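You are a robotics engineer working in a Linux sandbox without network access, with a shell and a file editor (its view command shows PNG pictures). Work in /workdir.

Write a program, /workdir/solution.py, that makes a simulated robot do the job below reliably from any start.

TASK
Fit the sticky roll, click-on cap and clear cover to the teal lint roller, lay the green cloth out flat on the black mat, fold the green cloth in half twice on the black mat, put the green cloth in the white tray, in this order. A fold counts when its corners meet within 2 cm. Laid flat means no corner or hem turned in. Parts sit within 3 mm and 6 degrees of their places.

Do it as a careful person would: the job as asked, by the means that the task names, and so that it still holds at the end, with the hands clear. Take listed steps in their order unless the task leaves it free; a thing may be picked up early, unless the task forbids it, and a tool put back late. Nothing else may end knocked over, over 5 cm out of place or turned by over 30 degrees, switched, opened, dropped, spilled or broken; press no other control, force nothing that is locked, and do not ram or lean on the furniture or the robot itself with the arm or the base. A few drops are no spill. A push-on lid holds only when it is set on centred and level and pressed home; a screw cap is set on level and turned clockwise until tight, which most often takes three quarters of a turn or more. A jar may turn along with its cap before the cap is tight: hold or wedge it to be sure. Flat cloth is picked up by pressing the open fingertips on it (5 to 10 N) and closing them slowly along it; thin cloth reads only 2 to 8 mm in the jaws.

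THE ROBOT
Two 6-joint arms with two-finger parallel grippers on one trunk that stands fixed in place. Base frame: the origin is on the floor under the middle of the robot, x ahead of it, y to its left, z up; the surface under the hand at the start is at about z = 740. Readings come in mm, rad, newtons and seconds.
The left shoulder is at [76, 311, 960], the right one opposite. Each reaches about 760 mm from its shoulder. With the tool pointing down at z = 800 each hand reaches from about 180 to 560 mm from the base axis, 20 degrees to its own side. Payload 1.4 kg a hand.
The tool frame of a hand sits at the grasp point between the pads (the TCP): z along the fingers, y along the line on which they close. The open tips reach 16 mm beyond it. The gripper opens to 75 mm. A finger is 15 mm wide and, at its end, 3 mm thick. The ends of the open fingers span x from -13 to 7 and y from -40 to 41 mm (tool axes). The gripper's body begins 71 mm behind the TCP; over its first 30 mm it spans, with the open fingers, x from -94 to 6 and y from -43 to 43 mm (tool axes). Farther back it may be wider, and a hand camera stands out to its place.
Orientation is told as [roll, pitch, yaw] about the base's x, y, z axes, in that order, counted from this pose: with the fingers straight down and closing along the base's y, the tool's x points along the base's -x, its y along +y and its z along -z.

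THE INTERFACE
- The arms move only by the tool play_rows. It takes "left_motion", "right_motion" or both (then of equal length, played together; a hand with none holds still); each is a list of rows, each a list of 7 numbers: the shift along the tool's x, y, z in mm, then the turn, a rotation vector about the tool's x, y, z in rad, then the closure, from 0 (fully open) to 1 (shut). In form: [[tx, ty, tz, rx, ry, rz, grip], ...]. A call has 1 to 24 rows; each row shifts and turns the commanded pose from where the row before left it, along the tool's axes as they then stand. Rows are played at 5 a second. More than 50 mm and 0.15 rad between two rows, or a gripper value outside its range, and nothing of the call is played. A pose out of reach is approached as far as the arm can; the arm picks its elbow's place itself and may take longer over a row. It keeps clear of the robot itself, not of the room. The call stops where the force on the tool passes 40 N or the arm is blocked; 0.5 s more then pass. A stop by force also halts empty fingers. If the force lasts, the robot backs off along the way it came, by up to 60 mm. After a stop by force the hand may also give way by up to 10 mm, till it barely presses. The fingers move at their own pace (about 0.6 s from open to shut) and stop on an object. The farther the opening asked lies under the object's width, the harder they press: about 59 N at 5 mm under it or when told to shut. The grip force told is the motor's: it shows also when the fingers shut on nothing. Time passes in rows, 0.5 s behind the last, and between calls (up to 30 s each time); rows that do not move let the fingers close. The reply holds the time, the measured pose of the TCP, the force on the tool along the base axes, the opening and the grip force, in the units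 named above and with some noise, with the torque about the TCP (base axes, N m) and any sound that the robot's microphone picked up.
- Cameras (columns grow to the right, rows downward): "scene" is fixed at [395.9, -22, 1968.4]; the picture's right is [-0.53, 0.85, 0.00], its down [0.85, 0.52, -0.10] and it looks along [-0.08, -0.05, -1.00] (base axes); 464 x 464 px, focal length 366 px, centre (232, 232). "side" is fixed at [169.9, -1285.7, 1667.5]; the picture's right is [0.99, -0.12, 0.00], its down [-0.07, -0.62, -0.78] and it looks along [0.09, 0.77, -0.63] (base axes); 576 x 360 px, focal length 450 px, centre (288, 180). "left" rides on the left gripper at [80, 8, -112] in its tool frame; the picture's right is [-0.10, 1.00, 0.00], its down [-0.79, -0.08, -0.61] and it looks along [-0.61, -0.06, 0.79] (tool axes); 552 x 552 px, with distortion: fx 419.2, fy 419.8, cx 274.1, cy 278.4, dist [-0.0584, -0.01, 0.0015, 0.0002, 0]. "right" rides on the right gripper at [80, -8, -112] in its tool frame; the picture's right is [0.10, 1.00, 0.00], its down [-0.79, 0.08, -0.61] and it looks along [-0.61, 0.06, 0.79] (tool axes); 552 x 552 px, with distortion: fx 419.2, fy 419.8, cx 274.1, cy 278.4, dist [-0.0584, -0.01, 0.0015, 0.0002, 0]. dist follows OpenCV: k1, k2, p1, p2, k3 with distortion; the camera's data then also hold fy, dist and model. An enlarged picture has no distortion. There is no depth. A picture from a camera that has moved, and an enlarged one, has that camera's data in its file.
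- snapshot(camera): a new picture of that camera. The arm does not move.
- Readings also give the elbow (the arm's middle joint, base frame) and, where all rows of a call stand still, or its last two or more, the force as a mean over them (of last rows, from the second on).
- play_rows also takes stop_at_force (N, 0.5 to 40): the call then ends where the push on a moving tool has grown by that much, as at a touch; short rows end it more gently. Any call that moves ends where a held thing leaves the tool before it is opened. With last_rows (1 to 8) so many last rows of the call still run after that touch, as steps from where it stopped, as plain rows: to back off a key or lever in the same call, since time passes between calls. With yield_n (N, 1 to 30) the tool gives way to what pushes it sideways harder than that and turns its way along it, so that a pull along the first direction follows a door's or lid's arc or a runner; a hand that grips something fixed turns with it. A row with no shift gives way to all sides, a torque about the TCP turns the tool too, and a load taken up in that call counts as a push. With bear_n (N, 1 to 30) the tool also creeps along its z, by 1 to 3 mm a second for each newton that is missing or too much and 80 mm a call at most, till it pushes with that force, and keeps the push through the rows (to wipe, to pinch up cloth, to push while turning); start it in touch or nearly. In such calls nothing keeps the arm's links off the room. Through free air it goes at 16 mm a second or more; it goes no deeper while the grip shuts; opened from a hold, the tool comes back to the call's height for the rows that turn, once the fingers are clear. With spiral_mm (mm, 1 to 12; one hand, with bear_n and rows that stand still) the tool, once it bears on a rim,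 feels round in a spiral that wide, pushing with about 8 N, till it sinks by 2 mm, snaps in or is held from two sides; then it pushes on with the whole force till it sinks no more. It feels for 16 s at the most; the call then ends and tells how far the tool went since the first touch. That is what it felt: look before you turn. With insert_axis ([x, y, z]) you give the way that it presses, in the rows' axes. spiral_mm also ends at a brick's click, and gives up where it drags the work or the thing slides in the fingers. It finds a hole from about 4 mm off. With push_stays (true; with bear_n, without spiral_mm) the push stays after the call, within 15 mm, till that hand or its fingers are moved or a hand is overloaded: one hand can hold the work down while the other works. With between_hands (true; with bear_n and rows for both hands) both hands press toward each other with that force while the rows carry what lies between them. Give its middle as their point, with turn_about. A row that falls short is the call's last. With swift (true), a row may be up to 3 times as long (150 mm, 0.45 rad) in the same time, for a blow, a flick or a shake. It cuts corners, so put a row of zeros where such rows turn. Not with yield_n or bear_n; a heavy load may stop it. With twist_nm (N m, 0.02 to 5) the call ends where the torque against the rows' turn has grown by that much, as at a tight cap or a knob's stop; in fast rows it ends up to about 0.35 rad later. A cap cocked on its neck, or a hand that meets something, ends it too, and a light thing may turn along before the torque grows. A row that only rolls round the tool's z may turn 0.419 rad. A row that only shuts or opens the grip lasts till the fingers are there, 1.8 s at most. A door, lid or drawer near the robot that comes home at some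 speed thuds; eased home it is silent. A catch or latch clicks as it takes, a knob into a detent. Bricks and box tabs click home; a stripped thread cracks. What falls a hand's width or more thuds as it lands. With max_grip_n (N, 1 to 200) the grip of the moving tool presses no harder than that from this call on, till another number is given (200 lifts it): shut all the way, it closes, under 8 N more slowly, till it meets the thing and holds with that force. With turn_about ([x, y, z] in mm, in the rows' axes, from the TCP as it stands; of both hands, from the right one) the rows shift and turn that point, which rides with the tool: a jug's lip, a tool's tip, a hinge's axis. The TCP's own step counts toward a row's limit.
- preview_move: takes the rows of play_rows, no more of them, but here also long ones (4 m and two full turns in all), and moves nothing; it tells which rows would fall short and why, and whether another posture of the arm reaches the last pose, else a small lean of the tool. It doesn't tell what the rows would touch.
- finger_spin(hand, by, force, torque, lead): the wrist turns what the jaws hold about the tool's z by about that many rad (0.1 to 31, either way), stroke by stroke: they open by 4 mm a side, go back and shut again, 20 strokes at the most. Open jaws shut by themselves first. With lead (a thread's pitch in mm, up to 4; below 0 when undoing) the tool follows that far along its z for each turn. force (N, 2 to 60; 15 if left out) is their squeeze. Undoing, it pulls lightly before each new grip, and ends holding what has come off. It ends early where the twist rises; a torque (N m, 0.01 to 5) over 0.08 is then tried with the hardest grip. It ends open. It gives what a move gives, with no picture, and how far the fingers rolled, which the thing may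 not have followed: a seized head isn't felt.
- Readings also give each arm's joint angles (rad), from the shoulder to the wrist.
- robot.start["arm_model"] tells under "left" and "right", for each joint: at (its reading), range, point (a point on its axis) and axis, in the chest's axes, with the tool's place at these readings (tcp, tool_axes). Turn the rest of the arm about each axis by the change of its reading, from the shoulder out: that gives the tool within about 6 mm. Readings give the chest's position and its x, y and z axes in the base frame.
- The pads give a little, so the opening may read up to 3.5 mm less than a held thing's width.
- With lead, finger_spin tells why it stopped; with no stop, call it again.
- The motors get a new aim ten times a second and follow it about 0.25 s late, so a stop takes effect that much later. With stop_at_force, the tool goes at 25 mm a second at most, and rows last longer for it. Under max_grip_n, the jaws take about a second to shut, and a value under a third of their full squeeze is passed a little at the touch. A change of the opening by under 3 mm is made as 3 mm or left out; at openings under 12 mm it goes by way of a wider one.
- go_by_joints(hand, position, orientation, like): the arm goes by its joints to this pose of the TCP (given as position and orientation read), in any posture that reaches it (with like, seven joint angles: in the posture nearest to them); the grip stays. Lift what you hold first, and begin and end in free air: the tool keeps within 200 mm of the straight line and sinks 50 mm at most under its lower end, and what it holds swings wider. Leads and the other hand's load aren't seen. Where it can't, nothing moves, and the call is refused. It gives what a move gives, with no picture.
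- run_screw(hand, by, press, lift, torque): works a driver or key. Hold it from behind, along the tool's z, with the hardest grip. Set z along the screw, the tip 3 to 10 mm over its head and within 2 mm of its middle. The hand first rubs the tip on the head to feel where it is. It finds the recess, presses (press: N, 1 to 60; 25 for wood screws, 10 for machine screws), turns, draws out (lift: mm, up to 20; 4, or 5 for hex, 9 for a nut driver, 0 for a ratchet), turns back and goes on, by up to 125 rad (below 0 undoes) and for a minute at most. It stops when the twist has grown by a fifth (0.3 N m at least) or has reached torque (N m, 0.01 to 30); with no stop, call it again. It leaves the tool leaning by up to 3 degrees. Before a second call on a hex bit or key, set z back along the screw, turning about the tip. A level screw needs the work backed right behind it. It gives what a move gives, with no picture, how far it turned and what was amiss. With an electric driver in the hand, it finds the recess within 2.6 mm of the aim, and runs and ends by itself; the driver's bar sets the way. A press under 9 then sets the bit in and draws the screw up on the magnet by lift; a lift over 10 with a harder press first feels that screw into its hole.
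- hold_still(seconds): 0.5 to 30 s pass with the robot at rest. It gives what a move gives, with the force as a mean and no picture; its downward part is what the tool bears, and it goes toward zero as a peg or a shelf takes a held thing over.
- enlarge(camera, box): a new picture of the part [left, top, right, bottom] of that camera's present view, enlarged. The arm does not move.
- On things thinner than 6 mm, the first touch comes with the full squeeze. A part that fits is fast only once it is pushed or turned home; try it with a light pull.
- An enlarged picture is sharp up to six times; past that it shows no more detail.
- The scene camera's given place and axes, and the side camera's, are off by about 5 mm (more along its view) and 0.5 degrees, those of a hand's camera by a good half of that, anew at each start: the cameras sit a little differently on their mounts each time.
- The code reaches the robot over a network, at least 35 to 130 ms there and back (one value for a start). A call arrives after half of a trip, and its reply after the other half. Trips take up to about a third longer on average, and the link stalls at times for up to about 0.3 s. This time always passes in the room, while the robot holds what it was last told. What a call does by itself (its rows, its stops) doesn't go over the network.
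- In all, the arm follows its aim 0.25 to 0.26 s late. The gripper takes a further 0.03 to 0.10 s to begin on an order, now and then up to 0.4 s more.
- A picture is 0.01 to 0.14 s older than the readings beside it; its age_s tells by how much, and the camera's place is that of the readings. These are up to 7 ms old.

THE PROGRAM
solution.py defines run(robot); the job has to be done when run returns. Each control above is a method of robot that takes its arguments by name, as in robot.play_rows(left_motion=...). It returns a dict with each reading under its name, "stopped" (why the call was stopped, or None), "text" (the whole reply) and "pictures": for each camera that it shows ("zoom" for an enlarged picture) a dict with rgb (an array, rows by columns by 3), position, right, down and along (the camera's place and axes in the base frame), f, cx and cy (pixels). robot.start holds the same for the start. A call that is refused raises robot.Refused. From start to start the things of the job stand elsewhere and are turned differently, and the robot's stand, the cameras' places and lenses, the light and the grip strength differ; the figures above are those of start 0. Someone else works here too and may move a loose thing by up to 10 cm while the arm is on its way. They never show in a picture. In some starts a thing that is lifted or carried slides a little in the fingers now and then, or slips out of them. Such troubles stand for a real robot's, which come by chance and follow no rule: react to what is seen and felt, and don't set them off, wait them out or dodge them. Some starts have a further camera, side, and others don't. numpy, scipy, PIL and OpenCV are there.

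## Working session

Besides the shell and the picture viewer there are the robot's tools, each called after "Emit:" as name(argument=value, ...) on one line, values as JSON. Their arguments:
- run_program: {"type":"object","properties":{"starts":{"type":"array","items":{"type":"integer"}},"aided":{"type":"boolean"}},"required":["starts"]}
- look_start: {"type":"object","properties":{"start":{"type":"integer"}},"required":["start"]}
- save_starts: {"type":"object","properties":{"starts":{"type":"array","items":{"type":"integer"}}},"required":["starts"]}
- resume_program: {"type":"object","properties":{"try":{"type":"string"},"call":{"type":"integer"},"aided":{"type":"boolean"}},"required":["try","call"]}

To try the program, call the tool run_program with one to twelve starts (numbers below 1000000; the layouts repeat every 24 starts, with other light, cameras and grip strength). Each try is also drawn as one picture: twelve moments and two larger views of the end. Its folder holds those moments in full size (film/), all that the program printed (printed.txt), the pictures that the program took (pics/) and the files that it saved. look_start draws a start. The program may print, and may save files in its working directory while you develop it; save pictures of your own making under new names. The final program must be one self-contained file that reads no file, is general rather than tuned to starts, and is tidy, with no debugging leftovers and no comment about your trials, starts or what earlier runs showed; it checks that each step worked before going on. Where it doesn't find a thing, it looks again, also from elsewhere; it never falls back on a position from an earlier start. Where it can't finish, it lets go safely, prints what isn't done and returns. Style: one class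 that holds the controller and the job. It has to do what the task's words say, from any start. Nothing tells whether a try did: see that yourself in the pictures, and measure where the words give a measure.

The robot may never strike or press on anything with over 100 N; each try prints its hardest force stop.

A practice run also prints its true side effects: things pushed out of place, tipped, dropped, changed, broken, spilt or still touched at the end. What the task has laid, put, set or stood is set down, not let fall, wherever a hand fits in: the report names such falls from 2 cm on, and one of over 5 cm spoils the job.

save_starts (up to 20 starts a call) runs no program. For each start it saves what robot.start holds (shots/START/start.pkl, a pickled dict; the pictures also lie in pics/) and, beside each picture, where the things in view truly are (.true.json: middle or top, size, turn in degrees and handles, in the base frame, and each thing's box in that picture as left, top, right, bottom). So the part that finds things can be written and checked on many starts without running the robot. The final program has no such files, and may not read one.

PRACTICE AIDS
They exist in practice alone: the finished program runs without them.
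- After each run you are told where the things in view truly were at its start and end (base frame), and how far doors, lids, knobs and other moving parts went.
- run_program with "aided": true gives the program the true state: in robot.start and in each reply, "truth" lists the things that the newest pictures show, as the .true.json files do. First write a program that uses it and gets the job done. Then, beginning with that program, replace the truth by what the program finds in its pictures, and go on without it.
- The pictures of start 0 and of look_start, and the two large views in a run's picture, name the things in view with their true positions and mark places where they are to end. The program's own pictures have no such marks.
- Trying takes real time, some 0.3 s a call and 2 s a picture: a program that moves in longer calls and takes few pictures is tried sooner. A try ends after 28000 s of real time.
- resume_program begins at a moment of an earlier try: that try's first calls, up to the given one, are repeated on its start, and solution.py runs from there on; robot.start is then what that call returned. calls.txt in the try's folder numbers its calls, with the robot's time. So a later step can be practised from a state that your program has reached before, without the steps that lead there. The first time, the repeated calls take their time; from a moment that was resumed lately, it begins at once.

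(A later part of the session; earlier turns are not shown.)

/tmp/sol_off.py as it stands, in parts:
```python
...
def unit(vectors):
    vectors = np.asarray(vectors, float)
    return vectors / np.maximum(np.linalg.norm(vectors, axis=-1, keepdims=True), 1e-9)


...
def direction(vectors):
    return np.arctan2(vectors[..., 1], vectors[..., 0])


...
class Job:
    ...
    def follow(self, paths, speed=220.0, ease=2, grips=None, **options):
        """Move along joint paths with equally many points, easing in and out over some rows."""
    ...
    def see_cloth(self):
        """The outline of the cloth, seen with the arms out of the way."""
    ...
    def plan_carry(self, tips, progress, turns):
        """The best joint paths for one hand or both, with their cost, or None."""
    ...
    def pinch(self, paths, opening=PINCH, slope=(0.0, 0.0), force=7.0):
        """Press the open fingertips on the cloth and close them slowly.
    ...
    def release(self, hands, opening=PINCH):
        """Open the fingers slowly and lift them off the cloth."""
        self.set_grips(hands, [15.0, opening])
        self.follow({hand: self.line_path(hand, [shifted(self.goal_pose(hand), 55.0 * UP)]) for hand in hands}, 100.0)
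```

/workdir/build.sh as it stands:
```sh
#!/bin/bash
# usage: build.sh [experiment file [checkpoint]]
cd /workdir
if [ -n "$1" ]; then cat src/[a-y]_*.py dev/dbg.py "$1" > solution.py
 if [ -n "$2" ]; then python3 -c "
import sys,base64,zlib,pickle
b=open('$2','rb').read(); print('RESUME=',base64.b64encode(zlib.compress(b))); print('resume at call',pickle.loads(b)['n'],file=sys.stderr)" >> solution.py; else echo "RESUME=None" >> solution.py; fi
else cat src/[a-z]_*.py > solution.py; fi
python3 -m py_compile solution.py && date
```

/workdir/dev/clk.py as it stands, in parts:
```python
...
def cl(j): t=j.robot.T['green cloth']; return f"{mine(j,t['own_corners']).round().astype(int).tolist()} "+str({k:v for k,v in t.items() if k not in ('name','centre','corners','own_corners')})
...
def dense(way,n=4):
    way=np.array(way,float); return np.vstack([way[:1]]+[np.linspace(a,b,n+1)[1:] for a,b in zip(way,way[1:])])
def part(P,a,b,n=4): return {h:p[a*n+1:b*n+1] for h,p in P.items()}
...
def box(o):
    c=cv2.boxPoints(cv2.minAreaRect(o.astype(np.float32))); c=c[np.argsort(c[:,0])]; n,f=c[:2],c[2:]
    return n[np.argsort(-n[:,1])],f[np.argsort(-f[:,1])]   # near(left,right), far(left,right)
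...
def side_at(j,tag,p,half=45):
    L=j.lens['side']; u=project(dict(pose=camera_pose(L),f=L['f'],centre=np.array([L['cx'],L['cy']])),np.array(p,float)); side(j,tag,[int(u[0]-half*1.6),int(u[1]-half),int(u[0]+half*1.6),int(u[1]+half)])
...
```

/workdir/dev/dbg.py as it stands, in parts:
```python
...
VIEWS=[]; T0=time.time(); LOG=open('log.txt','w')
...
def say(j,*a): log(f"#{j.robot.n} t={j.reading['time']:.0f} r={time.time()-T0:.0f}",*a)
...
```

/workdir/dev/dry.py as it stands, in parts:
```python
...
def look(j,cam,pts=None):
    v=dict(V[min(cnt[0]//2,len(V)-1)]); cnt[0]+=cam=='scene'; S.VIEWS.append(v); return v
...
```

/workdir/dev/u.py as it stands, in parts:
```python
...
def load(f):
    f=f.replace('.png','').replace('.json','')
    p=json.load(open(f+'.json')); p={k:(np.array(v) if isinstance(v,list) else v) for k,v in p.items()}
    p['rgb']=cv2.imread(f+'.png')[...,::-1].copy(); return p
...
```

```bash
cd /workdir && cat src/d_roller.py
```

```text
    # ------------------------------------------------------------ finding the parts

    def group(self, name):
        """A part with whatever is fitted to it, as [(name, height)]."""
        return [(name, 0.0)] + [(part, SEATS[part]) for part in self.fitted if name == "roller"]

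    def note(self, name, place):
        """Remember where a part stands, and keep clear of it."""
        self.places[name] = place
        self.obstacles[name] = [(place[0], place[1], radius, TABLE + foot + top) for part, foot in self.group(name)
                                for (radius, top, _), above in zip(PROFILES[part], PROFILES[part][1:])
                                if above[0] < radius]

    def forget(self, name):
        self.places.pop(name, None)
        self.obstacles.pop(name, None)

    def measure(self, view, name, place, reach, bare=False):
        """The place of an upright part near a given one, and the share of its outline that is seen there.

        Of a `bare` roller only its own edges count, as the parts on it have some play.
        """
        group = self.group(name)[:1 if bare else None]
        blockers = [(part, standing(spot, height)) for other, spot in dict(self.places, **{name: place}).items()
                    for part, height in self.group(other) if (part, height) not in group]
        if self.held:
            blockers.append((self.held, self.held_pose()))
        spread = np.array([5, 5, 0.7 if view["camera"] == "scene" else 2.5, 0.004, 0.004, 0, 0])
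        steps, top = np.arange(-reach, reach + 1.0, 1.5), 0.9 * part_height(name)
        pose, share = fit_body(view, group, standing(on_table(place)), spread, [(0, steps), (1, steps)], top, blockers)
        return pose[:3, 3] + top * (pose[:3, 2] - UP), share

    def find(self, view, name, low, high):
        """Look for an upright part in a region of the table, and note it if it is there."""
        for spot in spot_standing(view, name, low, high):
            place, share = self.measure(view, name, spot, 6.0)
            if 0.3 < share < 0.65:
                closer = self.look(view["camera"], around(place, 50.0, 0.0, part_height(name)))
                place, share = self.measure(closer, name, place, 3.0)
            if share > 0.5:
                self.note(name, place)
                return True
        return False

    def watch(self, hand, target):
        """Take a hand to where its camera sees a point from above; returns whether there is such a place."""
        mount = self.given_mount[hand]
        yaws, tilts, distances = np.meshgrid(deg(np.arange(-40, 41, 20)), deg([-15, 0, 15, 30]), [330, 400, 470])
        turned = tool_pose(np.zeros(3), bearing(hand, target) + yaws.ravel(), tilts.ravel())
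        cameras = turned @ mount
        sight = unit(cameras[:, :3, 2] - 0.3 * cameras[:, :3, 1])
        poses = shifted(turned, target - sight * distances.reshape(-1, 1) - cameras[:, :3, 3])
        joints = self.joints_for(hand, poses)
        usable = (self.joint_room(joints) > 0.08) & (self.clearance(hand, joints) > 30.0) & (poses[:, 2, 3] > TABLE + 215)
        if usable.any():
            self.travel(hand, poses[np.where(usable, np.abs(yaws + tilts).ravel(), np.inf).argmin()])
        return usable.any()

    def survey(self):
        """Find the parts that stand on the table, and the cloth. Returns the names of missing parts."""
        self.park()
        missing = [name for name in PROFILES if name not in self.fitted and name != self.held]
        middle, low, high = self.mat[:2], self.mat[:2] + TABLE_LOW, self.mat[:2] + TABLE_HIGH
        for index, offset in enumerate(([90, 480], [0, 0], [90, -330])):
            if missing or index == 0:
                view = self.look("scene", around(middle + offset, 310.0, 0.0, 100.0))
                if index == 0:
                    self.note_cloth(view)
                missing = [name for name in missing if not self.find(view, name, low, high)]
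        guesses = [self.places[name][:2] for name in missing if name in self.places]
        for target in guesses + [middle + offset for offset in ([150, 350], [100, 560], [-60, 700], [50, 100])]:
            if missing and self.watch("left", np.append(target, TABLE + 40.0)):
                view = self.look("left")
                missing = [name for name in missing if not self.find(view, name, target - 220.0, target + 220.0)]
        for name in missing:
            self.forget(name)
        return missing

    # ------------------------------------------------------------ handling the parts

    def held_pose(self):
        return self.pose("left") @ np.linalg.inv(self.hold)

    @staticmethod
    def jaw_width(name):
        return min(OPENING, GRIPS[name][0] + 26.0)

    def ways(self, name, place, holds, stages=((0.0, 0.0), (30.0, 0.0)), ignore=()):
        """For each hold the best yaw, and its merit, to take a part through stages (height, twist) over a place.

        The hand comes to and leaves the first stage along its fingers. A merit of zero is no way.
        """
        swings = deg(np.arange(-75, 76, 15))
        yaws = bearing("left", place) + swings
        poses = [standing(place, height, yaws + twist)[:, None] @ holds for height, twist in stages]
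        joints = self.joints_for("left", np.array(poses + [backed(poses[0], way) for way in (30.0, 60.0, 90.0)]))
        room = self.joint_room(joints).min(axis=0)
        gap = self.clearance("left", joints, (name, "table", "arm") + ignore, self.jaw_width(name), np.zeros((0, 4)))
        gap = gap.min(axis=0)
        merit = np.minimum(gap, 20.0) / 20.0 + np.minimum(room, 0.25) / 0.25 + 1.0 - np.abs(swings)[:, None] / 2.0
        merit *= (gap > 6.0) & (room > 0.04)
        return yaws[merit.argmax(axis=0)], merit.max(axis=0)

    def take(self, name, hold, yaw):
        """Pick up an upright part."""
        self.set_grip("left", self.jaw_width(name), rows=2, max_grip_n=200)
        place = self.places[name]
        self.travel("left", backed(standing(place, 0.0, yaw) @ hold, 90.0), margin=20.0)
        place, share = self.measure(self.look("left", around(place, 60.0, 0.0, part_height(name))), name, place, 12.0)
        if share < 0.4:
            raise Trouble("the %s is no longer where it was" % name)
        grasp = standing(place, 0.0, yaw) @ hold
        if self.glide("left", backed(grasp, 45.0), grasp, speed=90.0):
            raise Trouble("the hand met something on its way to the %s" % name)
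        self.settle("left", grasp, 1.5 if name == "cap" else 3.0)
        self.set_grip("left", 0.0, rows=1, max_grip_n=GENTLE_GRIP)
        self.set_grip("left", 0.0, rows=2)
        if abs(self.width("left") + 1.0 - GRIPS[name][0]) > 4.0:
            raise Trouble("the fingers missed the %s" % name)
        tool = self.pose("left")
        ahead = unit(np.cross(tool[:3, 1], UP))
        away = tool[:3, 3] - place
        self.adopt_hold(name, tool_pose([away @ ahead, 0.0, away[2]], 0.0, np.arctan2(tool[:3, 2] @ ahead, -tool[2, 2])))
        self.forget(name)
        self.glide("left", shifted(self.goal_pose("left"), 30.0 * UP), speed=90.0)
        self.check_held()

    def adopt_hold(self, name, hold):
        self.held, self.hold = name, hold
        spheres = part_spheres(name)
        self.load["left"] = np.column_stack([transform(np.linalg.inv(hold), spheres[:, :3]), spheres[:, 3]])

    def check_held(self):
        if self.width("left") < 5.0:
            name, self.held, self.load["left"] = self.held, None, np.zeros((0, 4))
            raise Trouble("the %s slipped out of the fingers" % name)

    def inspect_held(self, view):
        """See how the part sits in the fingers."""
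        self.check_held()
        name, guess = self.held, view["tool"] @ np.linalg.inv(self.hold)
        spread = np.array([1.2, 0.5, 1.2, 0.008, 0.03 if name == "cap" else 0.012, 0.0, 0.012 * (name in ("roll", "cover"))])
        slides = [(0, np.arange(-9, 10, 1.5)), (2, np.arange(-24, 7, 1.5)), (4, deg(np.arange(-16, 17, 2)))]
        (pose, share), (slid, slid_share) = (fit_body(dict(view, mask=0 * view["mask"]), [(name, 0.0)], guess, spread, search,
                                                      self.hold[2, 3]) for search in ((), slides))
        if max(share, slid_share) > 0.35:
            self.adopt_hold(name, np.linalg.inv(slid if slid_share > share + 0.12 else pose) @ view["tool"])
        return share, slid_share

    def let_go(self):
        """Open the fingers and draw them back from the part."""
        width = self.jaw_width(self.held) if self.held else OPENING
        self.set_grip("left", self.width("left") + 4.0, rows=2, max_grip_n=200)
        self.set_grip("left", width, rows=2)
        self.held, self.load["left"] = None, np.zeros((0, 4))
        self.glide("left", backed(self.goal_pose("left"), 80.0), speed=100.0)

    def set_down(self, spots):
        """Stand the held part at the first of these places that the hand can reach."""
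        name = self.held
        for spot in spots:
            (yaw,), (merit,) = self.ways(name, spot, self.hold[None])
            if merit > 0:
                self.travel("left", standing(spot, 30.0, yaw) @ self.hold, margin=20.0)
                self.inspect_held(self.look("left"))
                self.glide("left", *[standing(spot, height, yaw) @ self.hold for height in (15.0, -3.0)], speed=50.0)
                self.check_held()
                self.note(name, on_table(self.held_pose()[:3, 3]))
                self.let_go()
                return
        raise Trouble("there is no room to set the %s down" % name)

    def spots(self, name):
        """Free places for a part, best first: well off the mat for the roller, on the mat for the others."""
        grid = np.mgrid[-180:300:20, -100:790:20].reshape(2, -1).T
        places = on_table(self.mat[:2] + grid)
        merit = self.spot_merit(name, places)
        return places[np.argsort(-merit)[:min(40, np.sum(merit > 0))]]

    def spot_merit(self, name, places):
        columns = np.array([column for other, columns in self.obstacles.items() if other != name for column in columns])
        gap = np.min(np.linalg.norm(places[:, None, :2] - columns[:, :2], axis=2) - columns[:, 2], axis=1)
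        reach = np.linalg.norm((places - arm_base("left"))[:, :2], axis=1)
        off_mat = places[:, 1] - self.mat[1] - MAT_SIZE[1] / 2
        scene = self.plain_view("scene")
        seen = in_sight(np.zeros(scene["rgb"].shape[:2]), project(scene, places + 190.0 * UP))
        merit = 300.0 + np.minimum(gap, 140.0) - np.abs(reach - 435.0) + 25.0 * seen - 0.05 * np.abs(off_mat)
        return merit * (gap > 65.0) * (np.abs(reach - 440.0) < 80.0) * (off_mat > 220.0 if name == "roller" else off_mat < 0.0)

    def move(self, name, depth=0):
        """Carry a part to a free place, or else one that is in its way."""
        holds, place = nominal_holds(name), self.places[name]
        others = [other for other in self.places if other != name and len(self.group(other)) == 1]
        for ignore in [(), ("cloth",)] + [("cloth", other) for other in others] + [("cloth", *others)]:
            yaws, merits = self.ways(name, place, holds, ignore=ignore)
            if merits.max() > 0 and len(ignore) < 2:
                best = np.argmax((merits - 0.05 * np.abs(np.arange(len(holds)) - 3)) * (merits > 0))
                self.take(name, holds[best], yaws[best])
                return self.set_down(self.spots(name))
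            if merits.max() > 0 and depth < 2:
                return self.move(min(ignore[1:], key=lambda other: np.linalg.norm(self.places[other] - place)), depth + 1)
        raise Trouble("the %s is out of reach" % name)

    # ------------------------------------------------------------ the lint roller

    @staticmethod
    def descent(name):
        """Heights and twists by which a part goes on: fine steps down to its entry, then long ones."""
        heights = np.arange(206.0, max(SEATS[name], 161.0), -3.5)
        rest = heights[-1] - SEATS[name]
        heights = np.append(heights, np.linspace(heights[-1], SEATS[name] - 1.5, int(rest / 22) + 2)[1:])
        return list(zip(heights, deg(2.0) * (np.arange(len(heights)) - 8)))

    def sight(self, yaw):
        """Hold the part where the roller's top shows beside or under it, and measure both in one picture."""
        place, small = self.places["roller"], self.held == "cap"
        offsets = [[-10.0, 0.0, 235.0]] if small else [[-45.0, side, 206.0] for side in (70.0, -70.0)]
        poses = np.array([standing(place + turn(2, yaw) @ offset, 0.0, yaw) @ self.hold for offset in offsets])
        joints = self.joints_for("left", poses)
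        merits = np.minimum(self.clearance("left", joints), 30.0) / 300.0 + self.joint_room(joints)
        self.travel("left", poses[merits.argmax()], margin=20.0)
        view = self.look("left", np.vstack([around(place, 30.0, 50.0, 190.0),
                                            around(self.held_pose()[:3, 3], 30.0, 200.0, 240.0 + part_height(self.held))]))
        self.inspect_held(view)
        place, share = self.measure(view, "roller", place, 12.0, bare=small)
        if share < 0.4:
            raise Trouble("the roller is no longer where it was")
        self.note("roller", place)

    def lower_on(self, yaw):
        """Twist the held part down onto the roller; returns whether it got to its seat.

        The twist keeps every joint moving one way, so that friction leaves a steady error to steer against.
        """
        stages = [standing(self.places["roller"], height, yaw + twist) for height, twist in self.descent(self.held)]
        self.glide("left", shifted(stages[0], 6.0 * UP) @ self.hold, speed=100.0)
        bias = np.zeros(3)
        for stage in stages:
            stopped = self.step("left", shifted(stage @ self.hold, bias))
            self.check_held()
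            miss = self.held_pose()[:3, 3] - stage[:3, 3]
            if stopped or miss[2] > 6.0:
                self.glide("left", stages[0] @ self.hold, speed=60.0)
                return False
            bias[:2] -= 0.6 * np.clip(miss[:2], -2.5, 2.5)
        return True

    def press_home(self, forces):
        """Push the held part down, harder each time, till it is heard to snap."""
        self.set_grip("left", 0.0, rows=2, max_grip_n=FIRM_GRIP)
        self.goal["left"], pushing, snapped = self.true_joints("left"), 0.0, False
        for force in forces:
            stopped = self.push_down("left", np.linspace(pushing, force, 3)[1:])
            pushing, snapped = 0.0 if stopped else force, "heard" in self.reading["text"]
            if stopped or snapped:
                break
        self.push_down("left", np.linspace(pushing, 0.0, 4)[1:])
        return snapped

    def height_on_roller(self, name):
        """How far above its seat the hand's camera sees a part on the roller, or None if it isn't there."""
        view = self.look("left", around(self.places["roller"], 45.0, 0.0, 230.0))
        under = self.group("roller")
        self.fitted.append(name)
        place = self.measure(view, "roller", self.places["roller"], 6.0)[0]
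        self.fitted.pop()
        pose, share = fit_body(view, [(name, 0.0)], standing(place, SEATS[name]), np.array([0.7, 0.7, 3, 0.01, 0.01, 0, 0]),
                               [(2, np.arange(-2.0, 112.0))], blockers=[(part, standing(place, height)) for part, height in under])
        return pose[2, 3] - place[2] - SEATS[name] if share > 0.4 else None

    def fit(self, name):
        """Take a part and fit it to the roller, or first bring it to where that can be done."""
        holds, stages = nominal_holds(name)[:9], self.descent(name)
        yaws, merits = self.ways(name, self.places["roller"], holds, [stages[-1], stages[0]], ("roller",))
        pick_yaws, pick_merits = self.ways(name, self.places[name], holds)
        total = (merits + pick_merits - 0.08 * np.abs(np.arange(len(holds)) - 3)) * (merits * pick_merits > 0)
        if merits.max() == 0:
            raise Trouble("the roller is out of reach")
        if total.max() == 0:
            return self.move(name)
        best = total.argmax()
        self.take(name, holds[best], pick_yaws[best])
        for _ in range(4):
            self.sight(yaws[best])
            (yaw,), (merit,) = self.ways(name, self.places["roller"], self.hold[None], [stages[-1], stages[0]], ("roller",))
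            if merit == 0:
                raise Trouble("the %s has turned too far in the fingers" % name)
            if self.lower_on(yaw):
                break
        else:
            raise Trouble("the %s would not go on" % name)
        snapped = self.press_home([9.0, 14.0, 19.0, 24.0] if name == "cap" else [5.0])
        self.let_go()
        rise = self.height_on_roller(name)
        if rise is None or rise > 2.5:
            raise Trouble("the %s is not on its seat" % name)
        self.fitted.append(name)
        self.note("roller", self.places["roller"])

    def withdraw(self):
        """After trouble, draw the left hand back from whatever it is at."""
        if self.held and self.width("left") > 5.0:
            return
        self.held = None
        self.load["left"] = np.zeros((0, 4))
        if self.clearance("left", self.goal["left"]) < 10.0:
            self.let_go()

    def assemble(self):
        """Fit roll, cap and cover to the roller, in this order."""
        for _ in range(16):
            todo = [name for name in SEATS if name not in self.fitted]
            if not todo:
                return
            try:
                missing = self.survey()
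                if self.held:
                    self.set_down(self.spots(self.held))
                elif missing:
                    raise Trouble("the %s is not to be seen" % missing[0])
                elif not self.fitted and self.spot_merit("roller", self.places["roller"][None])[0] == 0:
                    self.move("roller")
                else:
                    self.fit(todo[0])
            except Trouble as trouble:
                print("Trouble:", trouble)
                self.withdraw()
        raise Trouble("the lint roller could not be put together")

    def note_cloth(self, view):
        """Keep clear of the cloth, which may be heaped up toward its middle."""
        low, step = self.mat[:2] + TABLE_LOW, 5.0
        plan = plan_image(view, low, self.mat[:2] + TABLE_HIGH, TABLE + 10.0, step)
        patches = blobs(tinted(plan, view["cast"], "cloth"), 100)
        if patches:
            inward = step * ndimage.distance_transform_edt(np.any(patches, axis=0))[::5, ::5]
            self.obstacles["cloth"] = [(*(low + 5 * step * index), 15.0, TABLE + min(20.0 + 1.2 * inward[tuple(index)], 70.0))
                                       for index in np.argwhere(inward > 0)]

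    def prepare(self):
        """Find the mat and calibrate arms and cameras."""
        self.obstacles = {"unseen": [(550.0, 0.0, 900.0, TABLE + 195.0)]}
        for hand in HANDS:
            self.take_up(hand)
        self.park()
        self.mat = self.find_mat(self.look("scene"))
        if self.mat is None:
            raise Trouble("the mat is not to be seen")
        if not self.survey():
            del self.obstacles["unseen"]
        self.calibrate()
        self.obstacles.pop("unseen", None)
```

```bash
cd /workdir && cat src/b_parts.py dev/cl_view.py dev/dry.py dev/e1.py dev/tr_asm.py; cat runs/026_start0/log.txt | cut -c1-400; python3 -c "
import json
for t in json.load(open('shots/0/pics/000_scene.true.json')) if isinstance(json.load(open('shots/0/pics/000_scene.true.json')),list) else [json.load(open('shots/0/pics/000_scene.true.json'))]: print(str(t)[:700])
"
```

```text
# ---------------------------------------------------------------- round parts

# Profiles from foot to top as (radius, height, whether the ring there shows as an edge).
PROFILES = {
    "roller": np.array([(0, 0, 0), (34, 0, 0), (34, 6, 1), (14, 14, 0), (11, 30, 0), (13, 62, 0), (27.5, 66, 0),
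                        (27.5, 73, 1), (26.5, 74, 0), (17, 74, 0), (17, 171, 1), (14, 174, 1), (8, 174, 0),
                        (8, 182.3, 1), (6.8, 183.5, 0), (0, 183.5, 0)]),
    "roll": np.array([(0, 0, 0), (24, 0, 1), (24, 100, 1), (18, 100, 1), (0, 100, 0)], float),
    "cap": np.array([(0, 0, 0), (21, 0, 1), (21, 11.5, 0), (19.5, 13, 0), (0, 13, 0)]),
    "cover": np.array([(0, 0, 0), (27.5, 0, 1), (27.5, 5.5, 1), (27.5, 118.4, 1), (25.9, 120, 1), (0, 120, 0)])}
# Where each part is held: its width and the height there, and the point of the tool that goes to its axis.
GRIPS = {"roller": (34.0, 150.0, (-3, 0, 0)), "roll": (48.0, 70.0, (-3, 0, 0)),
         "cap": (42.0, 8.0, (-1, 0, 12)), "cover": (55.0, 88.0, (-3, 0, 0))}
SEATS = {"roll": 74.0, "cap": 175.0, "cover": 74.0}  # height of each part's foot on the roller


def part_height(name):
    return PROFILES[name][-1, 1]


def part_radius(name):
    return PROFILES[name][:, 0].max()


def standing(place, height=0.0, yaw=0.0):
    """The pose of an upright part whose foot is so high over a place."""
    return make_pose(place + height * UP, turn(2, yaw))


def on_table(points):
    return np.insert(np.asarray(points, float)[..., :2], 2, TABLE, axis=-1)


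def around(place, radius, low, high):
    """The corners of an upright box about a place, between two heights over the table."""
    return np.array([[place[0] + x, place[1] + y, TABLE + z]
                     for x in (-radius, radius) for y in (-radius, radius) for z in (low, high)])


def part_spheres(name):
    """Small spheres (x, y, z, radius) that line a part's surface."""
    radii, heights, _ = PROFILES[name].T
    levels = np.linspace(6.5, heights[-1] - 6.5, int(heights[-1] / 25) + 1)
    angles = np.linspace(0, 2 * np.pi, 8, endpoint=False)
    return np.array([[radius * np.cos(angle), radius * np.sin(angle), z, 6.5]
                     for z, radius in zip(levels, np.interp(levels, heights, radii) - 5.0) for angle in angles])


def nominal_holds(name):
    """Ways to hold an upright part, as poses of the tool in the part's frame."""
    _, height, pad = GRIPS[name]
    poses = tool_pose([0.0, 0.0, height], 0.0, deg(np.arange(10, 71, 5)))
    return shifted(poses, -poses[:, :3, :3] @ pad)


def body_outline(profile, eye):
    """Points and tangents of the edges of a round body that face an eye, in the body's frame."""
    radii, heights, shows = profile.T
    widening, rise = np.diff(radii), np.diff(heights)
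    distance, facing = np.hypot(eye[0], eye[1]), np.arctan2(eye[1], eye[0])
    points, tangents = [], []
    for i in range(1, len(profile) - 1):
        angles = np.linspace(-np.pi, np.pi, int(2.5 * radii[i]), endpoint=False)
        below, above = (rise[k] * (distance * np.cos(angles) - radii[i]) > widening[k] * (eye[2] - heights[i])
                        for k in (i - 1, i))
        angles = angles[(below != above) | (below & (shows[i] > 0))] + facing
        flat = np.column_stack([np.cos(angles), np.sin(angles), 0 * angles])
        points.append(radii[i] * flat + heights[i] * UP)
        tangents.append(np.cross(UP, flat))
        if rise[i] > 5.0 and widening[i] == 0 and distance > radii[i]:
            levels = np.arange(heights[i] + 1.5, heights[i + 1], 2.5)
            for angle in facing + np.arccos(radii[i] / distance) * np.array([-1, 1]):
                points.append(radii[i] * np.array([np.cos(angle), np.sin(angle), 0]) + np.outer(levels, UP))
                tangents.append(np.tile(UP, (len(levels), 1)))
    return np.vstack(points), np.vstack(tangents)


def hidden(points, eye, name, pose):
    """Which points a part hides from an eye."""
    lengths = np.arange(3.0, 220.0, 3.0)[:, None, None]
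    probes = transform(np.linalg.inv(pose), points + lengths * unit(eye - points))
    radii = np.interp(probes[..., 2], PROFILES[name][:, 1], PROFILES[name][:, 0], left=0, right=0)
    return np.any(np.hypot(probes[..., 0], probes[..., 1]) < radii - 0.3, axis=0)


def seen_outline(view, group, pose, blockers=()):
    """The visible edges of parts stacked as [(name, height)], in the frame of the group."""
    eye = transform(np.linalg.inv(pose), [view["pose"][:3, 3]])[0]
    solids = [(name, make_pose(height * UP, np.eye(3))) for name, height in group]
    outlines = [body_outline(PROFILES[name], eye - height * UP) for name, height in group]
    points = np.vstack([outline[0] + height * UP for outline, (_, height) in zip(outlines, group)])
    tangents = np.vstack([outline[1] for outline in outlines])
    seen = in_sight(view["mask"], project(view, transform(pose, points)), 8)
    for name, place in solids + [(name, np.linalg.inv(pose) @ place) for name, place in blockers]:
        if name != "cover":
            seen &= ~hidden(points, eye, name, place)
    return points[seen], tangents[seen]


def edge_normals(view, pose, points, tangents):
    return outward_normals(view, transform(pose, points), tangents @ pose[:3, :3].T, np.zeros(3))


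def lookup(image, pixels):
    pixels = (pixels - 0.5).astype(np.float32)
    return cv2.remap(image, pixels[..., 0], pixels[..., 1], cv2.INTER_LINEAR, borderMode=cv2.BORDER_REPLICATE)


def edge_field(image, blur):
    """For each pixel how clearly an edge runs through it, as cosine and sine of twice its direction."""
    smooth = np.log(cv2.GaussianBlur(image.astype(np.float32), (0, 0), 1.3) + 12.0)
    down, across = np.gradient(smooth, axis=(0, 1))
    strength = np.sum(across ** 2 + down ** 2, axis=2, keepdims=True) + 0.012 ** 2
    field = np.dstack([np.sum(across ** 2 - down ** 2, axis=2), np.sum(2 * across * down, axis=2)]) / strength
    return cv2.GaussianBlur(field, (0, 0), blur)


def best_match(view, outline, pose, candidates, blur):
    """Of several poses near a given one, that whose outline follows the picture's edges best."""
    points, tangents = (part[::max(1, len(part) // 120)] for part in outline)
    x, y = edge_normals(view, pose, points, tangents)[1].T
    field = lookup(edge_field(view["rgb"], blur), project(view, transform(candidates, points)))
    return candidates[np.sum(field * np.column_stack([x * x - y * y, 2 * x * y]), axis=(1, 2)).argmax()]


def nearest_edges(image, pixels, normals, reach):
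    """The clear change of colour that is nearest to each pixel along its normal, and whether there is one."""
    steps = np.arange(-reach - 1.5, reach + 1.75, 0.5)
    sideways = normals[:, None, ::-1] * [1, -1]
    profile = np.mean([lookup(image, pixels[:, None] + steps[:, None] * normals[:, None] + offset * sideways)
                       for offset in (-2, 0, 2)], axis=0)
    slope = np.linalg.norm(profile[:, 4:] - profile[:, :-4], axis=2) / (profile.mean(axis=(1, 2))[:, None] + 20.0)
    before, top, after = slope[:, :-2], slope[:, 1:-1], slope[:, 2:]
    worth = np.where((top >= before) & (top > after), top / (top + 0.15) * np.exp(-(steps[3:-3] / reach) ** 2), 0.0)
    at = np.arange(len(pixels)), worth.argmax(axis=1)
    fine = (before[at] - after[at]) / (2 * np.minimum(before[at] - 2 * top[at] + after[at], -1e-9))
    return pixels + (steps[3:-3][at[1]] + 0.5 * fine)[:, None] * normals, (worth[at] > 0) & (top[at] > 0.03)


def fit_body(view, group, pose, spread, search=(), pivot=0.0, blockers=()):
    """The pose of stacked parts that fits the picture's edges, and the share of their outline that is found.

    `spread` tells how far the given pose may be off in each shift and turn about a point of the axis,
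    and how far the body may be squeezed along its y; `search` lists (index into these, values) to try first.
    """
    lift = make_pose(pivot * UP, np.eye(3))
    outline = seen_outline(view, group, pose, blockers)
    if len(outline[0]) < 25:
        return pose, 0.0
    scale = view["f"] / np.linalg.norm(transform(pose, outline[0]).mean(axis=0) - view["pose"][:3, 3])
    if search:
        grids = np.meshgrid(*[values for _, values in search])
        changes = np.zeros((grids[0].size, 6))
        changes[:, [index for index, _ in search]] = np.column_stack([grid.ravel() for grid in grids])
        candidates = pose @ lift @ small_pose(changes) @ np.linalg.inv(lift)
        pose = best_match(view, outline, pose, candidates, max(1.0, 0.5 * scale))
    image, start, scaled = cv2.GaussianBlur(view["rgb"].astype(np.float32), (0, 0), 0.8), pose @ lift, np.zeros(7)

    def moved(values):
        squeeze = np.diag(1.0 + values[6] * spread[6] * np.array([1, -1, 0, 0]))
        return start @ small_pose((values * spread)[:6]) @ squeeze @ np.linalg.inv(lift)

    def misfits(values):
        return np.sum((project(view, transform(moved(values), points)) - places) * normals, axis=1) * found

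    for reach in (2.0, 1.2, 0.8):
        points, tangents = seen_outline(view, group, moved(scaled), blockers)
        if len(points) < 25:
            return pose, 0.0
        pixels, normals = edge_normals(view, moved(scaled), points, tangents)
        places, found = nearest_edges(image, pixels, normals, max(3, round(reach * scale)))
        noise, weight = max(1.0, 0.6 * reach * scale), np.sqrt(min(1.0, 60 / len(points)))
        scaled = robust_fit(lambda values: weight * misfits(values) / noise, scaled, rounds=2, soft=0.6 * weight)
    return moved(np.append(scaled[:6], 0.0)), np.mean(found & (np.abs(misfits(scaled)) < max(0.8, 0.4 * scale)))




# ---------------------------------------------------------------- finding things

# Colours as the logarithms of red and of blue over green, with how far each may be off.
TINTS = {"roller": (-0.75, 0.03, 0.35), "roll": (0.2, -0.2, 0.22), "cap": (0.64, -0.74, 0.3),
         "cover": (-0.05, 0.01, 0.05), "cloth": (-0.5, -0.65, 0.4)}
LANDMARKS = {"roller": (34.0, 6.0), "roll": (24.0, 100.0), "cap": (21.0, 12.0), "cover": (27.5, 119.0)}  # rings


def chroma(image):
    logs = np.log(cv2.GaussianBlur(image.astype(np.float32), (0, 0), 1.0) + 6.0)
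    return logs[..., [0, 2]] - logs[..., 1:2]


def tinted(image, cast, name):
    """Which pixels have the colour of a thing."""
    return np.linalg.norm(chroma(image) - cast - TINTS[name][:2], axis=2) < TINTS[name][2]


def spot_standing(view, name, low, high, count=4):
    """The likeliest places of an upright part: rings of its size and colour."""
    (radius, height), step = LANDMARKS[name], 1.5
    plan = plan_image(view, low, high, TABLE + height, step)
    rows, columns = np.mgrid[-26:27, -26:27] * step
    distance, twice = np.hypot(rows, columns), 2 * np.arctan2(rows, columns)
    ring, disc = np.exp(-((distance - radius) / step) ** 2), 1.0 * (distance < radius)
    field = edge_field(plan, 0.8)
    score = sum(cv2.filter2D(field[..., i], -1, ring * wave(twice) / ring.sum()) for i, wave in enumerate((np.cos, np.sin)))
    colour = cv2.filter2D(tinted(plan, view["cast"], name).astype(np.float32), -1, disc / disc.sum())
    score = np.maximum(score, 0) * np.minimum(colour, 0.4)
    peaks = np.argwhere((score == ndimage.maximum_filter(score, 15)) & (score > 0.04))
    return on_table(low + step * peaks[np.argsort(-score[tuple(peaks.T)])])[:count]
from off import *
def area_y(j,v): return at_height(v,np.array([232.,232.]),742)[1]-j.mat[1]
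def plan_of(j,v,low=None,size=(520,760),step=1.5,T=None):
    low=j.mat[:2]+[-260,-300 if area_y(j,v)>-300 else -520] if low is None else low
    p=np.clip(plan_image(v,low,low+size,742,step)*1.3,0,255).astype(np.uint8)
    px=lambda q:((np.asarray(q)[...,:2]-low)/step)[...,::-1]
    return p,px
def draw(j,v,**k):
    p,px=plan_of(j,v,**k); o=cloth_outline(v,j.mat[:2]+TABLE_LOW,j.mat[:2]+TABLE_HIGH); txt=v['tag']
    if o is not None:
        mark(p,px(o[::6]),(255,255,255),0); idx=sharp_points(o,deg(25)); txt+=f' A={area(o)/1e3:.1f}'
        for i in idx: mark(p,px(o[i]),(0,255,255),2)
    if 'green cloth' in v.get('truth',{}):
        t=v['truth']['green cloth']; txt+=f" open {t['lies_open']}"
        for c in tomine(j,v['truth'],t['own_corners']): mark(p,px(c),(255,0,0) if c[2]<744 else (255,160,0),2)
    for q in v.get('marks',[]): mark(p,px(q),(255,0,255),3)
    p=p[::-1,::-1].copy(); H,W=p.shape[:2]
    if o is not None:
        for i in idx:
            u=px(o[i]); cv2.putText(p,f'{np.degrees(bends(o,4,16)[i]):.0f}/{np.degrees(bends(o,4,50)[i]):.0f}',(int(W-u[0])+3,int(H-u[1])-3),0,.35,(0,255,255))
    cv2.putText(p,txt,(4,14),0,.45,(255,255,0)); return p
if __name__=='__main__':
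    ims=[]
    for s,f in runs(sys.argv[1]+'/data.pkl'):
        D=pickle.load(open(f,'rb')); j=offline(D,s)
        for v in D['v']:
            if len(sys.argv)>3 and not any(a in v['tag'] for a in sys.argv[3:]): continue
            if v['camera']=='scene' and 'pose' in v: v.setdefault('cast',np.zeros(2)); ims.append(draw(j,v))
            else: im=v['rgb'] if 'pose' not in v else v['rgb'][::-1,::-1]; im=cv2.resize(np.clip(im*1.3,0,255).astype(np.uint8),(347,347) if "pose" in v else (507,317),interpolation=cv2.INTER_AREA); cv2.putText(im,v['tag'],(4,14),0,.45,(255,255,0)); ims.append(im)
    tile('dev/t.png',ims,int(sys.argv[2]))
"""Kinematic dry run of solution.py from its embedded checkpoint; scene pictures come from a stored view. usage: dry.py run tag"""
import sys,os,pickle,types,time,numpy as np
os.makedirs('/tmp/dry',exist_ok=True)
D=pickle.load(open(f'/workdir/runs/{sys.argv[1]}/data.pkl','rb')); V=[v for v in D['v'] if any(v['tag'].startswith(a) for a in sys.argv[2:])]
os.chdir('/tmp/dry'); S=types.ModuleType('s'); exec(compile(open('/workdir/solution.py').read(),'/workdir/solution.py','exec'),S.__dict__)
import base64,zlib
C=pickle.loads(zlib.decompress(base64.b64decode(S.RESUME)))
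class R:
    Refused=ValueError
    def __init__(s): s.start=dict(C['reading']); s.r=dict(C['reading']); s.P={h:S.forward(h,C['state']['aim'][h]) for h in S.HANDS}
    def play_rows(s,**k):
        for h in S.HANDS:
            rows=k.get(h+'_motion')
            if rows is None: continue
            assert 0<len(rows)<=24
            for r in rows:
                assert np.linalg.norm(r[:3])<=50 and np.linalg.norm(r[3:6])<=.15 and 0<=r[6]<=1,r
                s.P[h]=s.P[h]@S.small_pose(np.array(r[:6]))
            s.r[h+'_position']=s.P[h][:3,3]; s.r[h+'_orientation']=S.Rotation.from_matrix(s.P[h][:3,:3]@S.TOOL_DOWN).as_euler('xyz'); s.r[h+'_gripper_width']=max(3,75*(1-r[6])); n=len(rows)
        s.r['time']+=.2*n+.5; return dict(s.r,stopped=None,text='time')
    def go_by_joints(s,**k): return dict(s.r,stopped=None,text='time')
    hold_still=go_by_joints
    def enlarge(s,**k): return dict(s.r,stopped=None,text='time',pictures=dict(zoom=dict(rgb=V[0]['rgb'])))
cnt=[0]
def look(j,cam,pts=None):
    v=dict(V[min(cnt[0]//2,len(V)-1)]); cnt[0]+=cam=='scene'; S.VIEWS.append(v); return v
S.Job.look=look; t=time.time(); S.run(R()); print(open('log.txt').read(),'cpu',time.time()-t)
@guarded
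def run(j):
    o=j.see_cloth(); stow(j,o); j.see_cloth()
def terr(j,n,p):
    t=j.robot.T.get(NAMES[n]); return '' if t is None else np.array(p[:2])-mine(j,t['centre'])[:2]
def holdinfo(H): return f"hold u,y,v {H[:3,3]} tilt {np.degrees(np.arctan2(H[0,2],-H[2,2])):.1f} roll {np.degrees(H[2,1]):.1f}"
trace('measure',lambda j,r,v,n,*a,**k: say(j,'measure',v['camera'],n,r[0],round(r[1],2),terr(j,n,r[0])) if v['camera']!='scene' or r[1]<.6 else 0)
trace('survey',lambda j,r: say(j,'survey missing',r,{k:p.round() for k,p in j.places.items()}))
trace('take',lambda j,r,n,*a: say(j,'took',n,j.width('left'),holdinfo(j.hold)))
trace('inspect_held',lambda j,r,*a: say(j,'inspect',np.array(r)*100,holdinfo(j.hold)))
trace('step',lambda j,r,*a: log('     ',j.held_pose()[:3,3]-j.places['roller'],j.force('left')) if 'lower_on' in j.stack else 0)
trace('push_down',lambda j,r,h,f: say(j,' push',f[-1],j.held_pose()[:3,3]-j.places['roller'],j.force('left'),j.width('left')) if j.held else 0)
trace('lower_on',lambda j,r,*a: say(j,'lower_on',r)); trace('sight'); trace('set_down',lambda j,r,*a: say(j,'set down'))
trace('height_on_roller',lambda j,r,n: say(j,'height',n,r,j.robot.T.get(NAMES[n]),j.robot.T.get(NAMES['roller'],{}).get('centre')))
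trace('withdraw',lambda j,r: say(j,'withdraw'))
trace('fit',lambda j,r,n: checkpoint(j,n))
#405 t=743 r=47 cloth area 25406 [[281, -277, 743], [278, -281, 747], [278, -295, 752], [305, -293, 759]] {'top_z': 779.0, 'lies_open': 0.27}
   misses {'right': array([-0.1,  0.3, -0. ])}
   touch [array([-0.9,  0.5,  1.5])]
   press [array([-1. , -0.1,  0.7])]
#411 t=756 r=62 pinched [('right', 4.6, array([ 340.6, -273.3,  747.4]), array([ 0.1, -1.1,  9.3]), array([-3.5, 19.1]))]
#412 t=756 r=63 [[281, -285, 746], [282, -288, 757], [284, -297, 771], [307, -282, 780]] {'top_z': 781.0, 'lies_open': 0.25}
#414 t=759 r=74 [[256, -279, 750], [289, -213, 937], [290, -212, 953], [313, -194, 960]] {'top_z': 960.0, 'lies_open': 0.13}
#416 t=763 r=85 t3 [[230, -472, 764], [303, -516, 937], [304, -515, 953], [328, -498, 959]] {'top_z': 959.0, 'lies_open': 0.14}
#418 t=766 r=94 t7 [[232, -479, 760], [306, -637, 758], [304, -634, 783], [329, -618, 791]] {'top_z': 791.0, 'lies_open': 0.32}
#423 t=773 r=108 cloth area 32935 [[232, -479, 759], [300, -638, 746], [300, -646, 749], [321, -643, 759]] {'top_z': 779.0, 'lies_open': 0.34}
{'time_s': 0.0, 'things': [{'name': 'teal lint roller', 'centre': [488.0, 79.0, 832.0], 'size': [68.0, 68.0, 184.0], 'yaw': -100.0, 'tilt': 0, 'foot_top_z': [740.0, 923.0], 'box': [233, 300, 254, 324]}, {'name': 'sticky roll', 'centre': [644.0, 99.0, 790.0], 'size': [48.0, 48.0, 100.0], 'yaw': -118.0, 'tilt': 0, 'foot_top_z': [740.0, 840.0], 'box': [215, 348, 231, 372]}, {'name': 'clear cover', 'centre': [478.0, 184.0, 800.0], 'size': [55.0, 55.0, 120.0], 'yaw': -87.0, 'tilt': 0, 'foot_top_z': [740.0, 860.0], 'box': [264, 317, 286, 341]}, {'name': 'click-on cap', 'centre': [652.0, 204.0, 746.0], 'size': [42.0, 42.0, 13.0], 'yaw': 73.0, 'tilt': 0, 'foot_top_z': [740.0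, 753.0], 'box': [244, 36
```

```bash
cd /workdir && cat > dev/e1.py <<'EOF'
def stowA(j,o,depth=29,opening=75,force=7):
    h='right'; c=np.vstack(box(o)); u=unit(c[0]+c[2]-c[1]-c[3]); w=unit(c[2]+c[3]-c[0]-c[1]); g=unit(u+w)
    a=c[1]+g*depth; T=j.mat[:2]+[-90,-380]; g2=unit([1,1.]); L=np.linalg.norm(c[2]-c[1]); D=L-depth; e=T-g2*(L/2-depth)
    W=dense([[*a,742],[*a,765],[*(a+g*D*.5),740+D*.6],[*(a+g*D*.7),740+D+50],[*(e+g2*D*.95),740+D+50],[*(e+g2*D*.9),740+D+5],[*(e+g2*D*.6),740+D*.75],[*(e+g2*15),780],[*e,754]])
    y=direction(g); P=j.plan_carry({h:W},np.linspace(0,1,len(W)),{h:np.array([[y,np.pi/4,0]])})[1]
    VIEWS[-1]['marks']=[a]
    j.pinch(P,opening,(0,0),force); j.look(h); say(j,cl(j))
    j.follow(part(P,0,3),150,4); side_at(j,'t2',[*(a+g*D*.7),860],60); j.follow(part(P,3,4),150,4); j.follow(part(P,4,6),120,3); side_at(j,'t6',[*T,820],70); j.follow(part(P,6,8),120,3); side_at(j,'t8',[*T,780],60); j.release(P,60); side_at(j,'end',[*T,780],60)
@guarded
def run(j):
    o=j.see_cloth(); stowA(j,o); j.see_cloth()
EOF
cat dev/clk.py dev/e1.py > dev/exp_c.py; ./build.sh dev/exp_c.py runs/025_start0/ck_f2.pkl; python3 dev/dry.py 026_start0 405 | cut -c1-250
```

```text
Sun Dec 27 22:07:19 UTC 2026
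#403 t=743 r=1 cloth area 25406 [[281, -277, 743], [278, -281, 747], [278, -295, 752], [305, -293, 759]] {'top_z': 779.0, 'lies_open': 0.27}
   misses {'right': array([ 4.5, -1.4, -0. ])}
   touch [array([ 0.7, -2.2, -3.4])]
   press [array([-6.1, -2. , -9.1])]
#409 t=752 r=2 pinched [('right', 3, array([ 290.3, -279.9,  732.9]), array([-0.5, -0.1, -1. ]), array([42.9,  3.3]))]
#409 t=752 r=2 [[281, -277, 743], [278, -281, 747], [278, -295, 752], [305, -293, 759]] {'top_z': 779.0, 'lies_open': 0.27}
#411 t=756 r=2 t2 [[281, -277, 743], [278, -281, 747], [278, -295, 752], [305, -293, 759]] {'top_z': 779.0, 'lies_open': 0.27}
#414 t=762 r=2 t6 [[281, -277, 743], [278, -281, 747], [278, -295, 752], [305, -293, 759]] {'top_z': 779.0, 'lies_open': 0.27}
#416 t=764 r=2 t8 [[281, -277, 743], [278, -281, 747], [278, -295, 752], [305, -293, 759]] {'top_z': 779.0, 'lies_open': 0.27}
#419 t=767 r=2 end [[281, -277, 743], [278, -281, 747], [278, -295, 752], [305, -293, 759]] {'top_z': 779.0, 'lies_open': 0.27}
#420 t=771 r=2 cloth area 25406 [[281, -277, 743], [278, -281, 747], [278, -295, 752], [305, -293, 759]] {'top_z': 779.0, 'lies_open': 0.27}
 cpu 2.343301773071289resume at call 403
```

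Emit:
resume_program(try="025_start0", call=403, aided=true)

```text
start 0: the program ran to its end; ended at 781 s after 22 calls; force stops 0; side effects: none; picture: runs/027_start0/film.png
truly, at the start (base frame, mm): teal lint roller middle [488.0, 79.0, 832.0], turned -100.0 degrees; sticky roll middle [644.0, 99.0, 790.0], turned -118.0 degrees; clear cover middle [478.0, 184.0, 800.0], turned -87.0 degrees; click-on cap middle [652.0, 204.0, 746.0], turned 73.0 degrees; green cloth middle [329.0, 167.0, 762.0], its own corners [[237.0, 199.0, 747.0], [329.0, 122.0, 741.0], [275.0, 91.0, 776.0], [427.0, 289.0, 746.0]], 23% lying open; black mat top [475.0, -205.0, 740.0], turned -90.0 degrees; cloth tray top [385.0, -585.0, 744.0], turned -90.0 degrees
truly, at the end (base frame, mm): teal lint roller middle [447.0, 491.0, 832.0], turned -44.0 degrees; clear cover middle [446.0, 490.0, 874.0], turned -27.0 degrees; green cloth middle [399.0, -579.0, 757.0], its own corners [[338.0, -658.0, 746.0], [326.0, -647.0, 763.0], [322.0, -662.0, 767.0], [340.0, -653.0, 767.0]], 25% lying open; black mat top [475.0, -205.0, 740.0], turned -90.0 degrees; cloth tray top [385.0, -585.0, 744.0], turned -90.0 degrees; white tray middle [385.0, -585.0, 752.0], turned -90.0 degrees
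```

```bash
cd /workdir && cut -c1-250 runs/027_start0/log.txt; python3 dev/cl_view.py 027_start0 3
```

```text
#405 t=743 r=2 cloth area 25427 [[281, -277, 743], [278, -281, 747], [278, -295, 752], [305, -293, 759]] {'top_z': 779.0, 'lies_open': 0.27}
   misses {'right': array([-0.1, -0.3, -0. ])}
   touch [array([-2. ,  0.8,  0.3])]
   press [array([-4.7, -0.2, -3.3])]
#411 t=759 r=22 pinched [('right', 6.1, array([ 294.6, -279.7,  738.4]), array([ 0.4, -0.3,  4. ]), array([43.6,  3.5]))]
#412 t=759 r=23 [[293, -281, 742], [292, -281, 745], [283, -289, 759], [300, -277, 755]] {'top_z': 775.0, 'lies_open': 0.22}
#414 t=763 r=33 t2 [[397, -183, 991], [395, -184, 993], [385, -193, 1005], [402, -180, 1003]] {'top_z': 1024.0, 'lies_open': 0.15}
#417 t=769 r=51 t6 [[404, -565, 893], [402, -566, 896], [394, -574, 909], [411, -561, 907]] {'top_z': 925.0, 'lies_open': 0.15}
#419 t=772 r=59 t8 [[329, -656, 746], [318, -649, 761], [309, -658, 774], [326, -645, 772]] {'top_z': 790.0, 'lies_open': 0.24}
#422 t=776 r=66 end [[330, -658, 746], [318, -647, 763], [314, -662, 767], [332, -653, 767]] {'top_z': 785.0, 'lies_open': 0.25}
#425 t=780 r=70 cloth area 23308 [[330, -658, 746], [318, -647, 763], [314, -662, 767], [332, -653, 767]] {'top_z': 785.0, 'lies_open': 0.25}
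```

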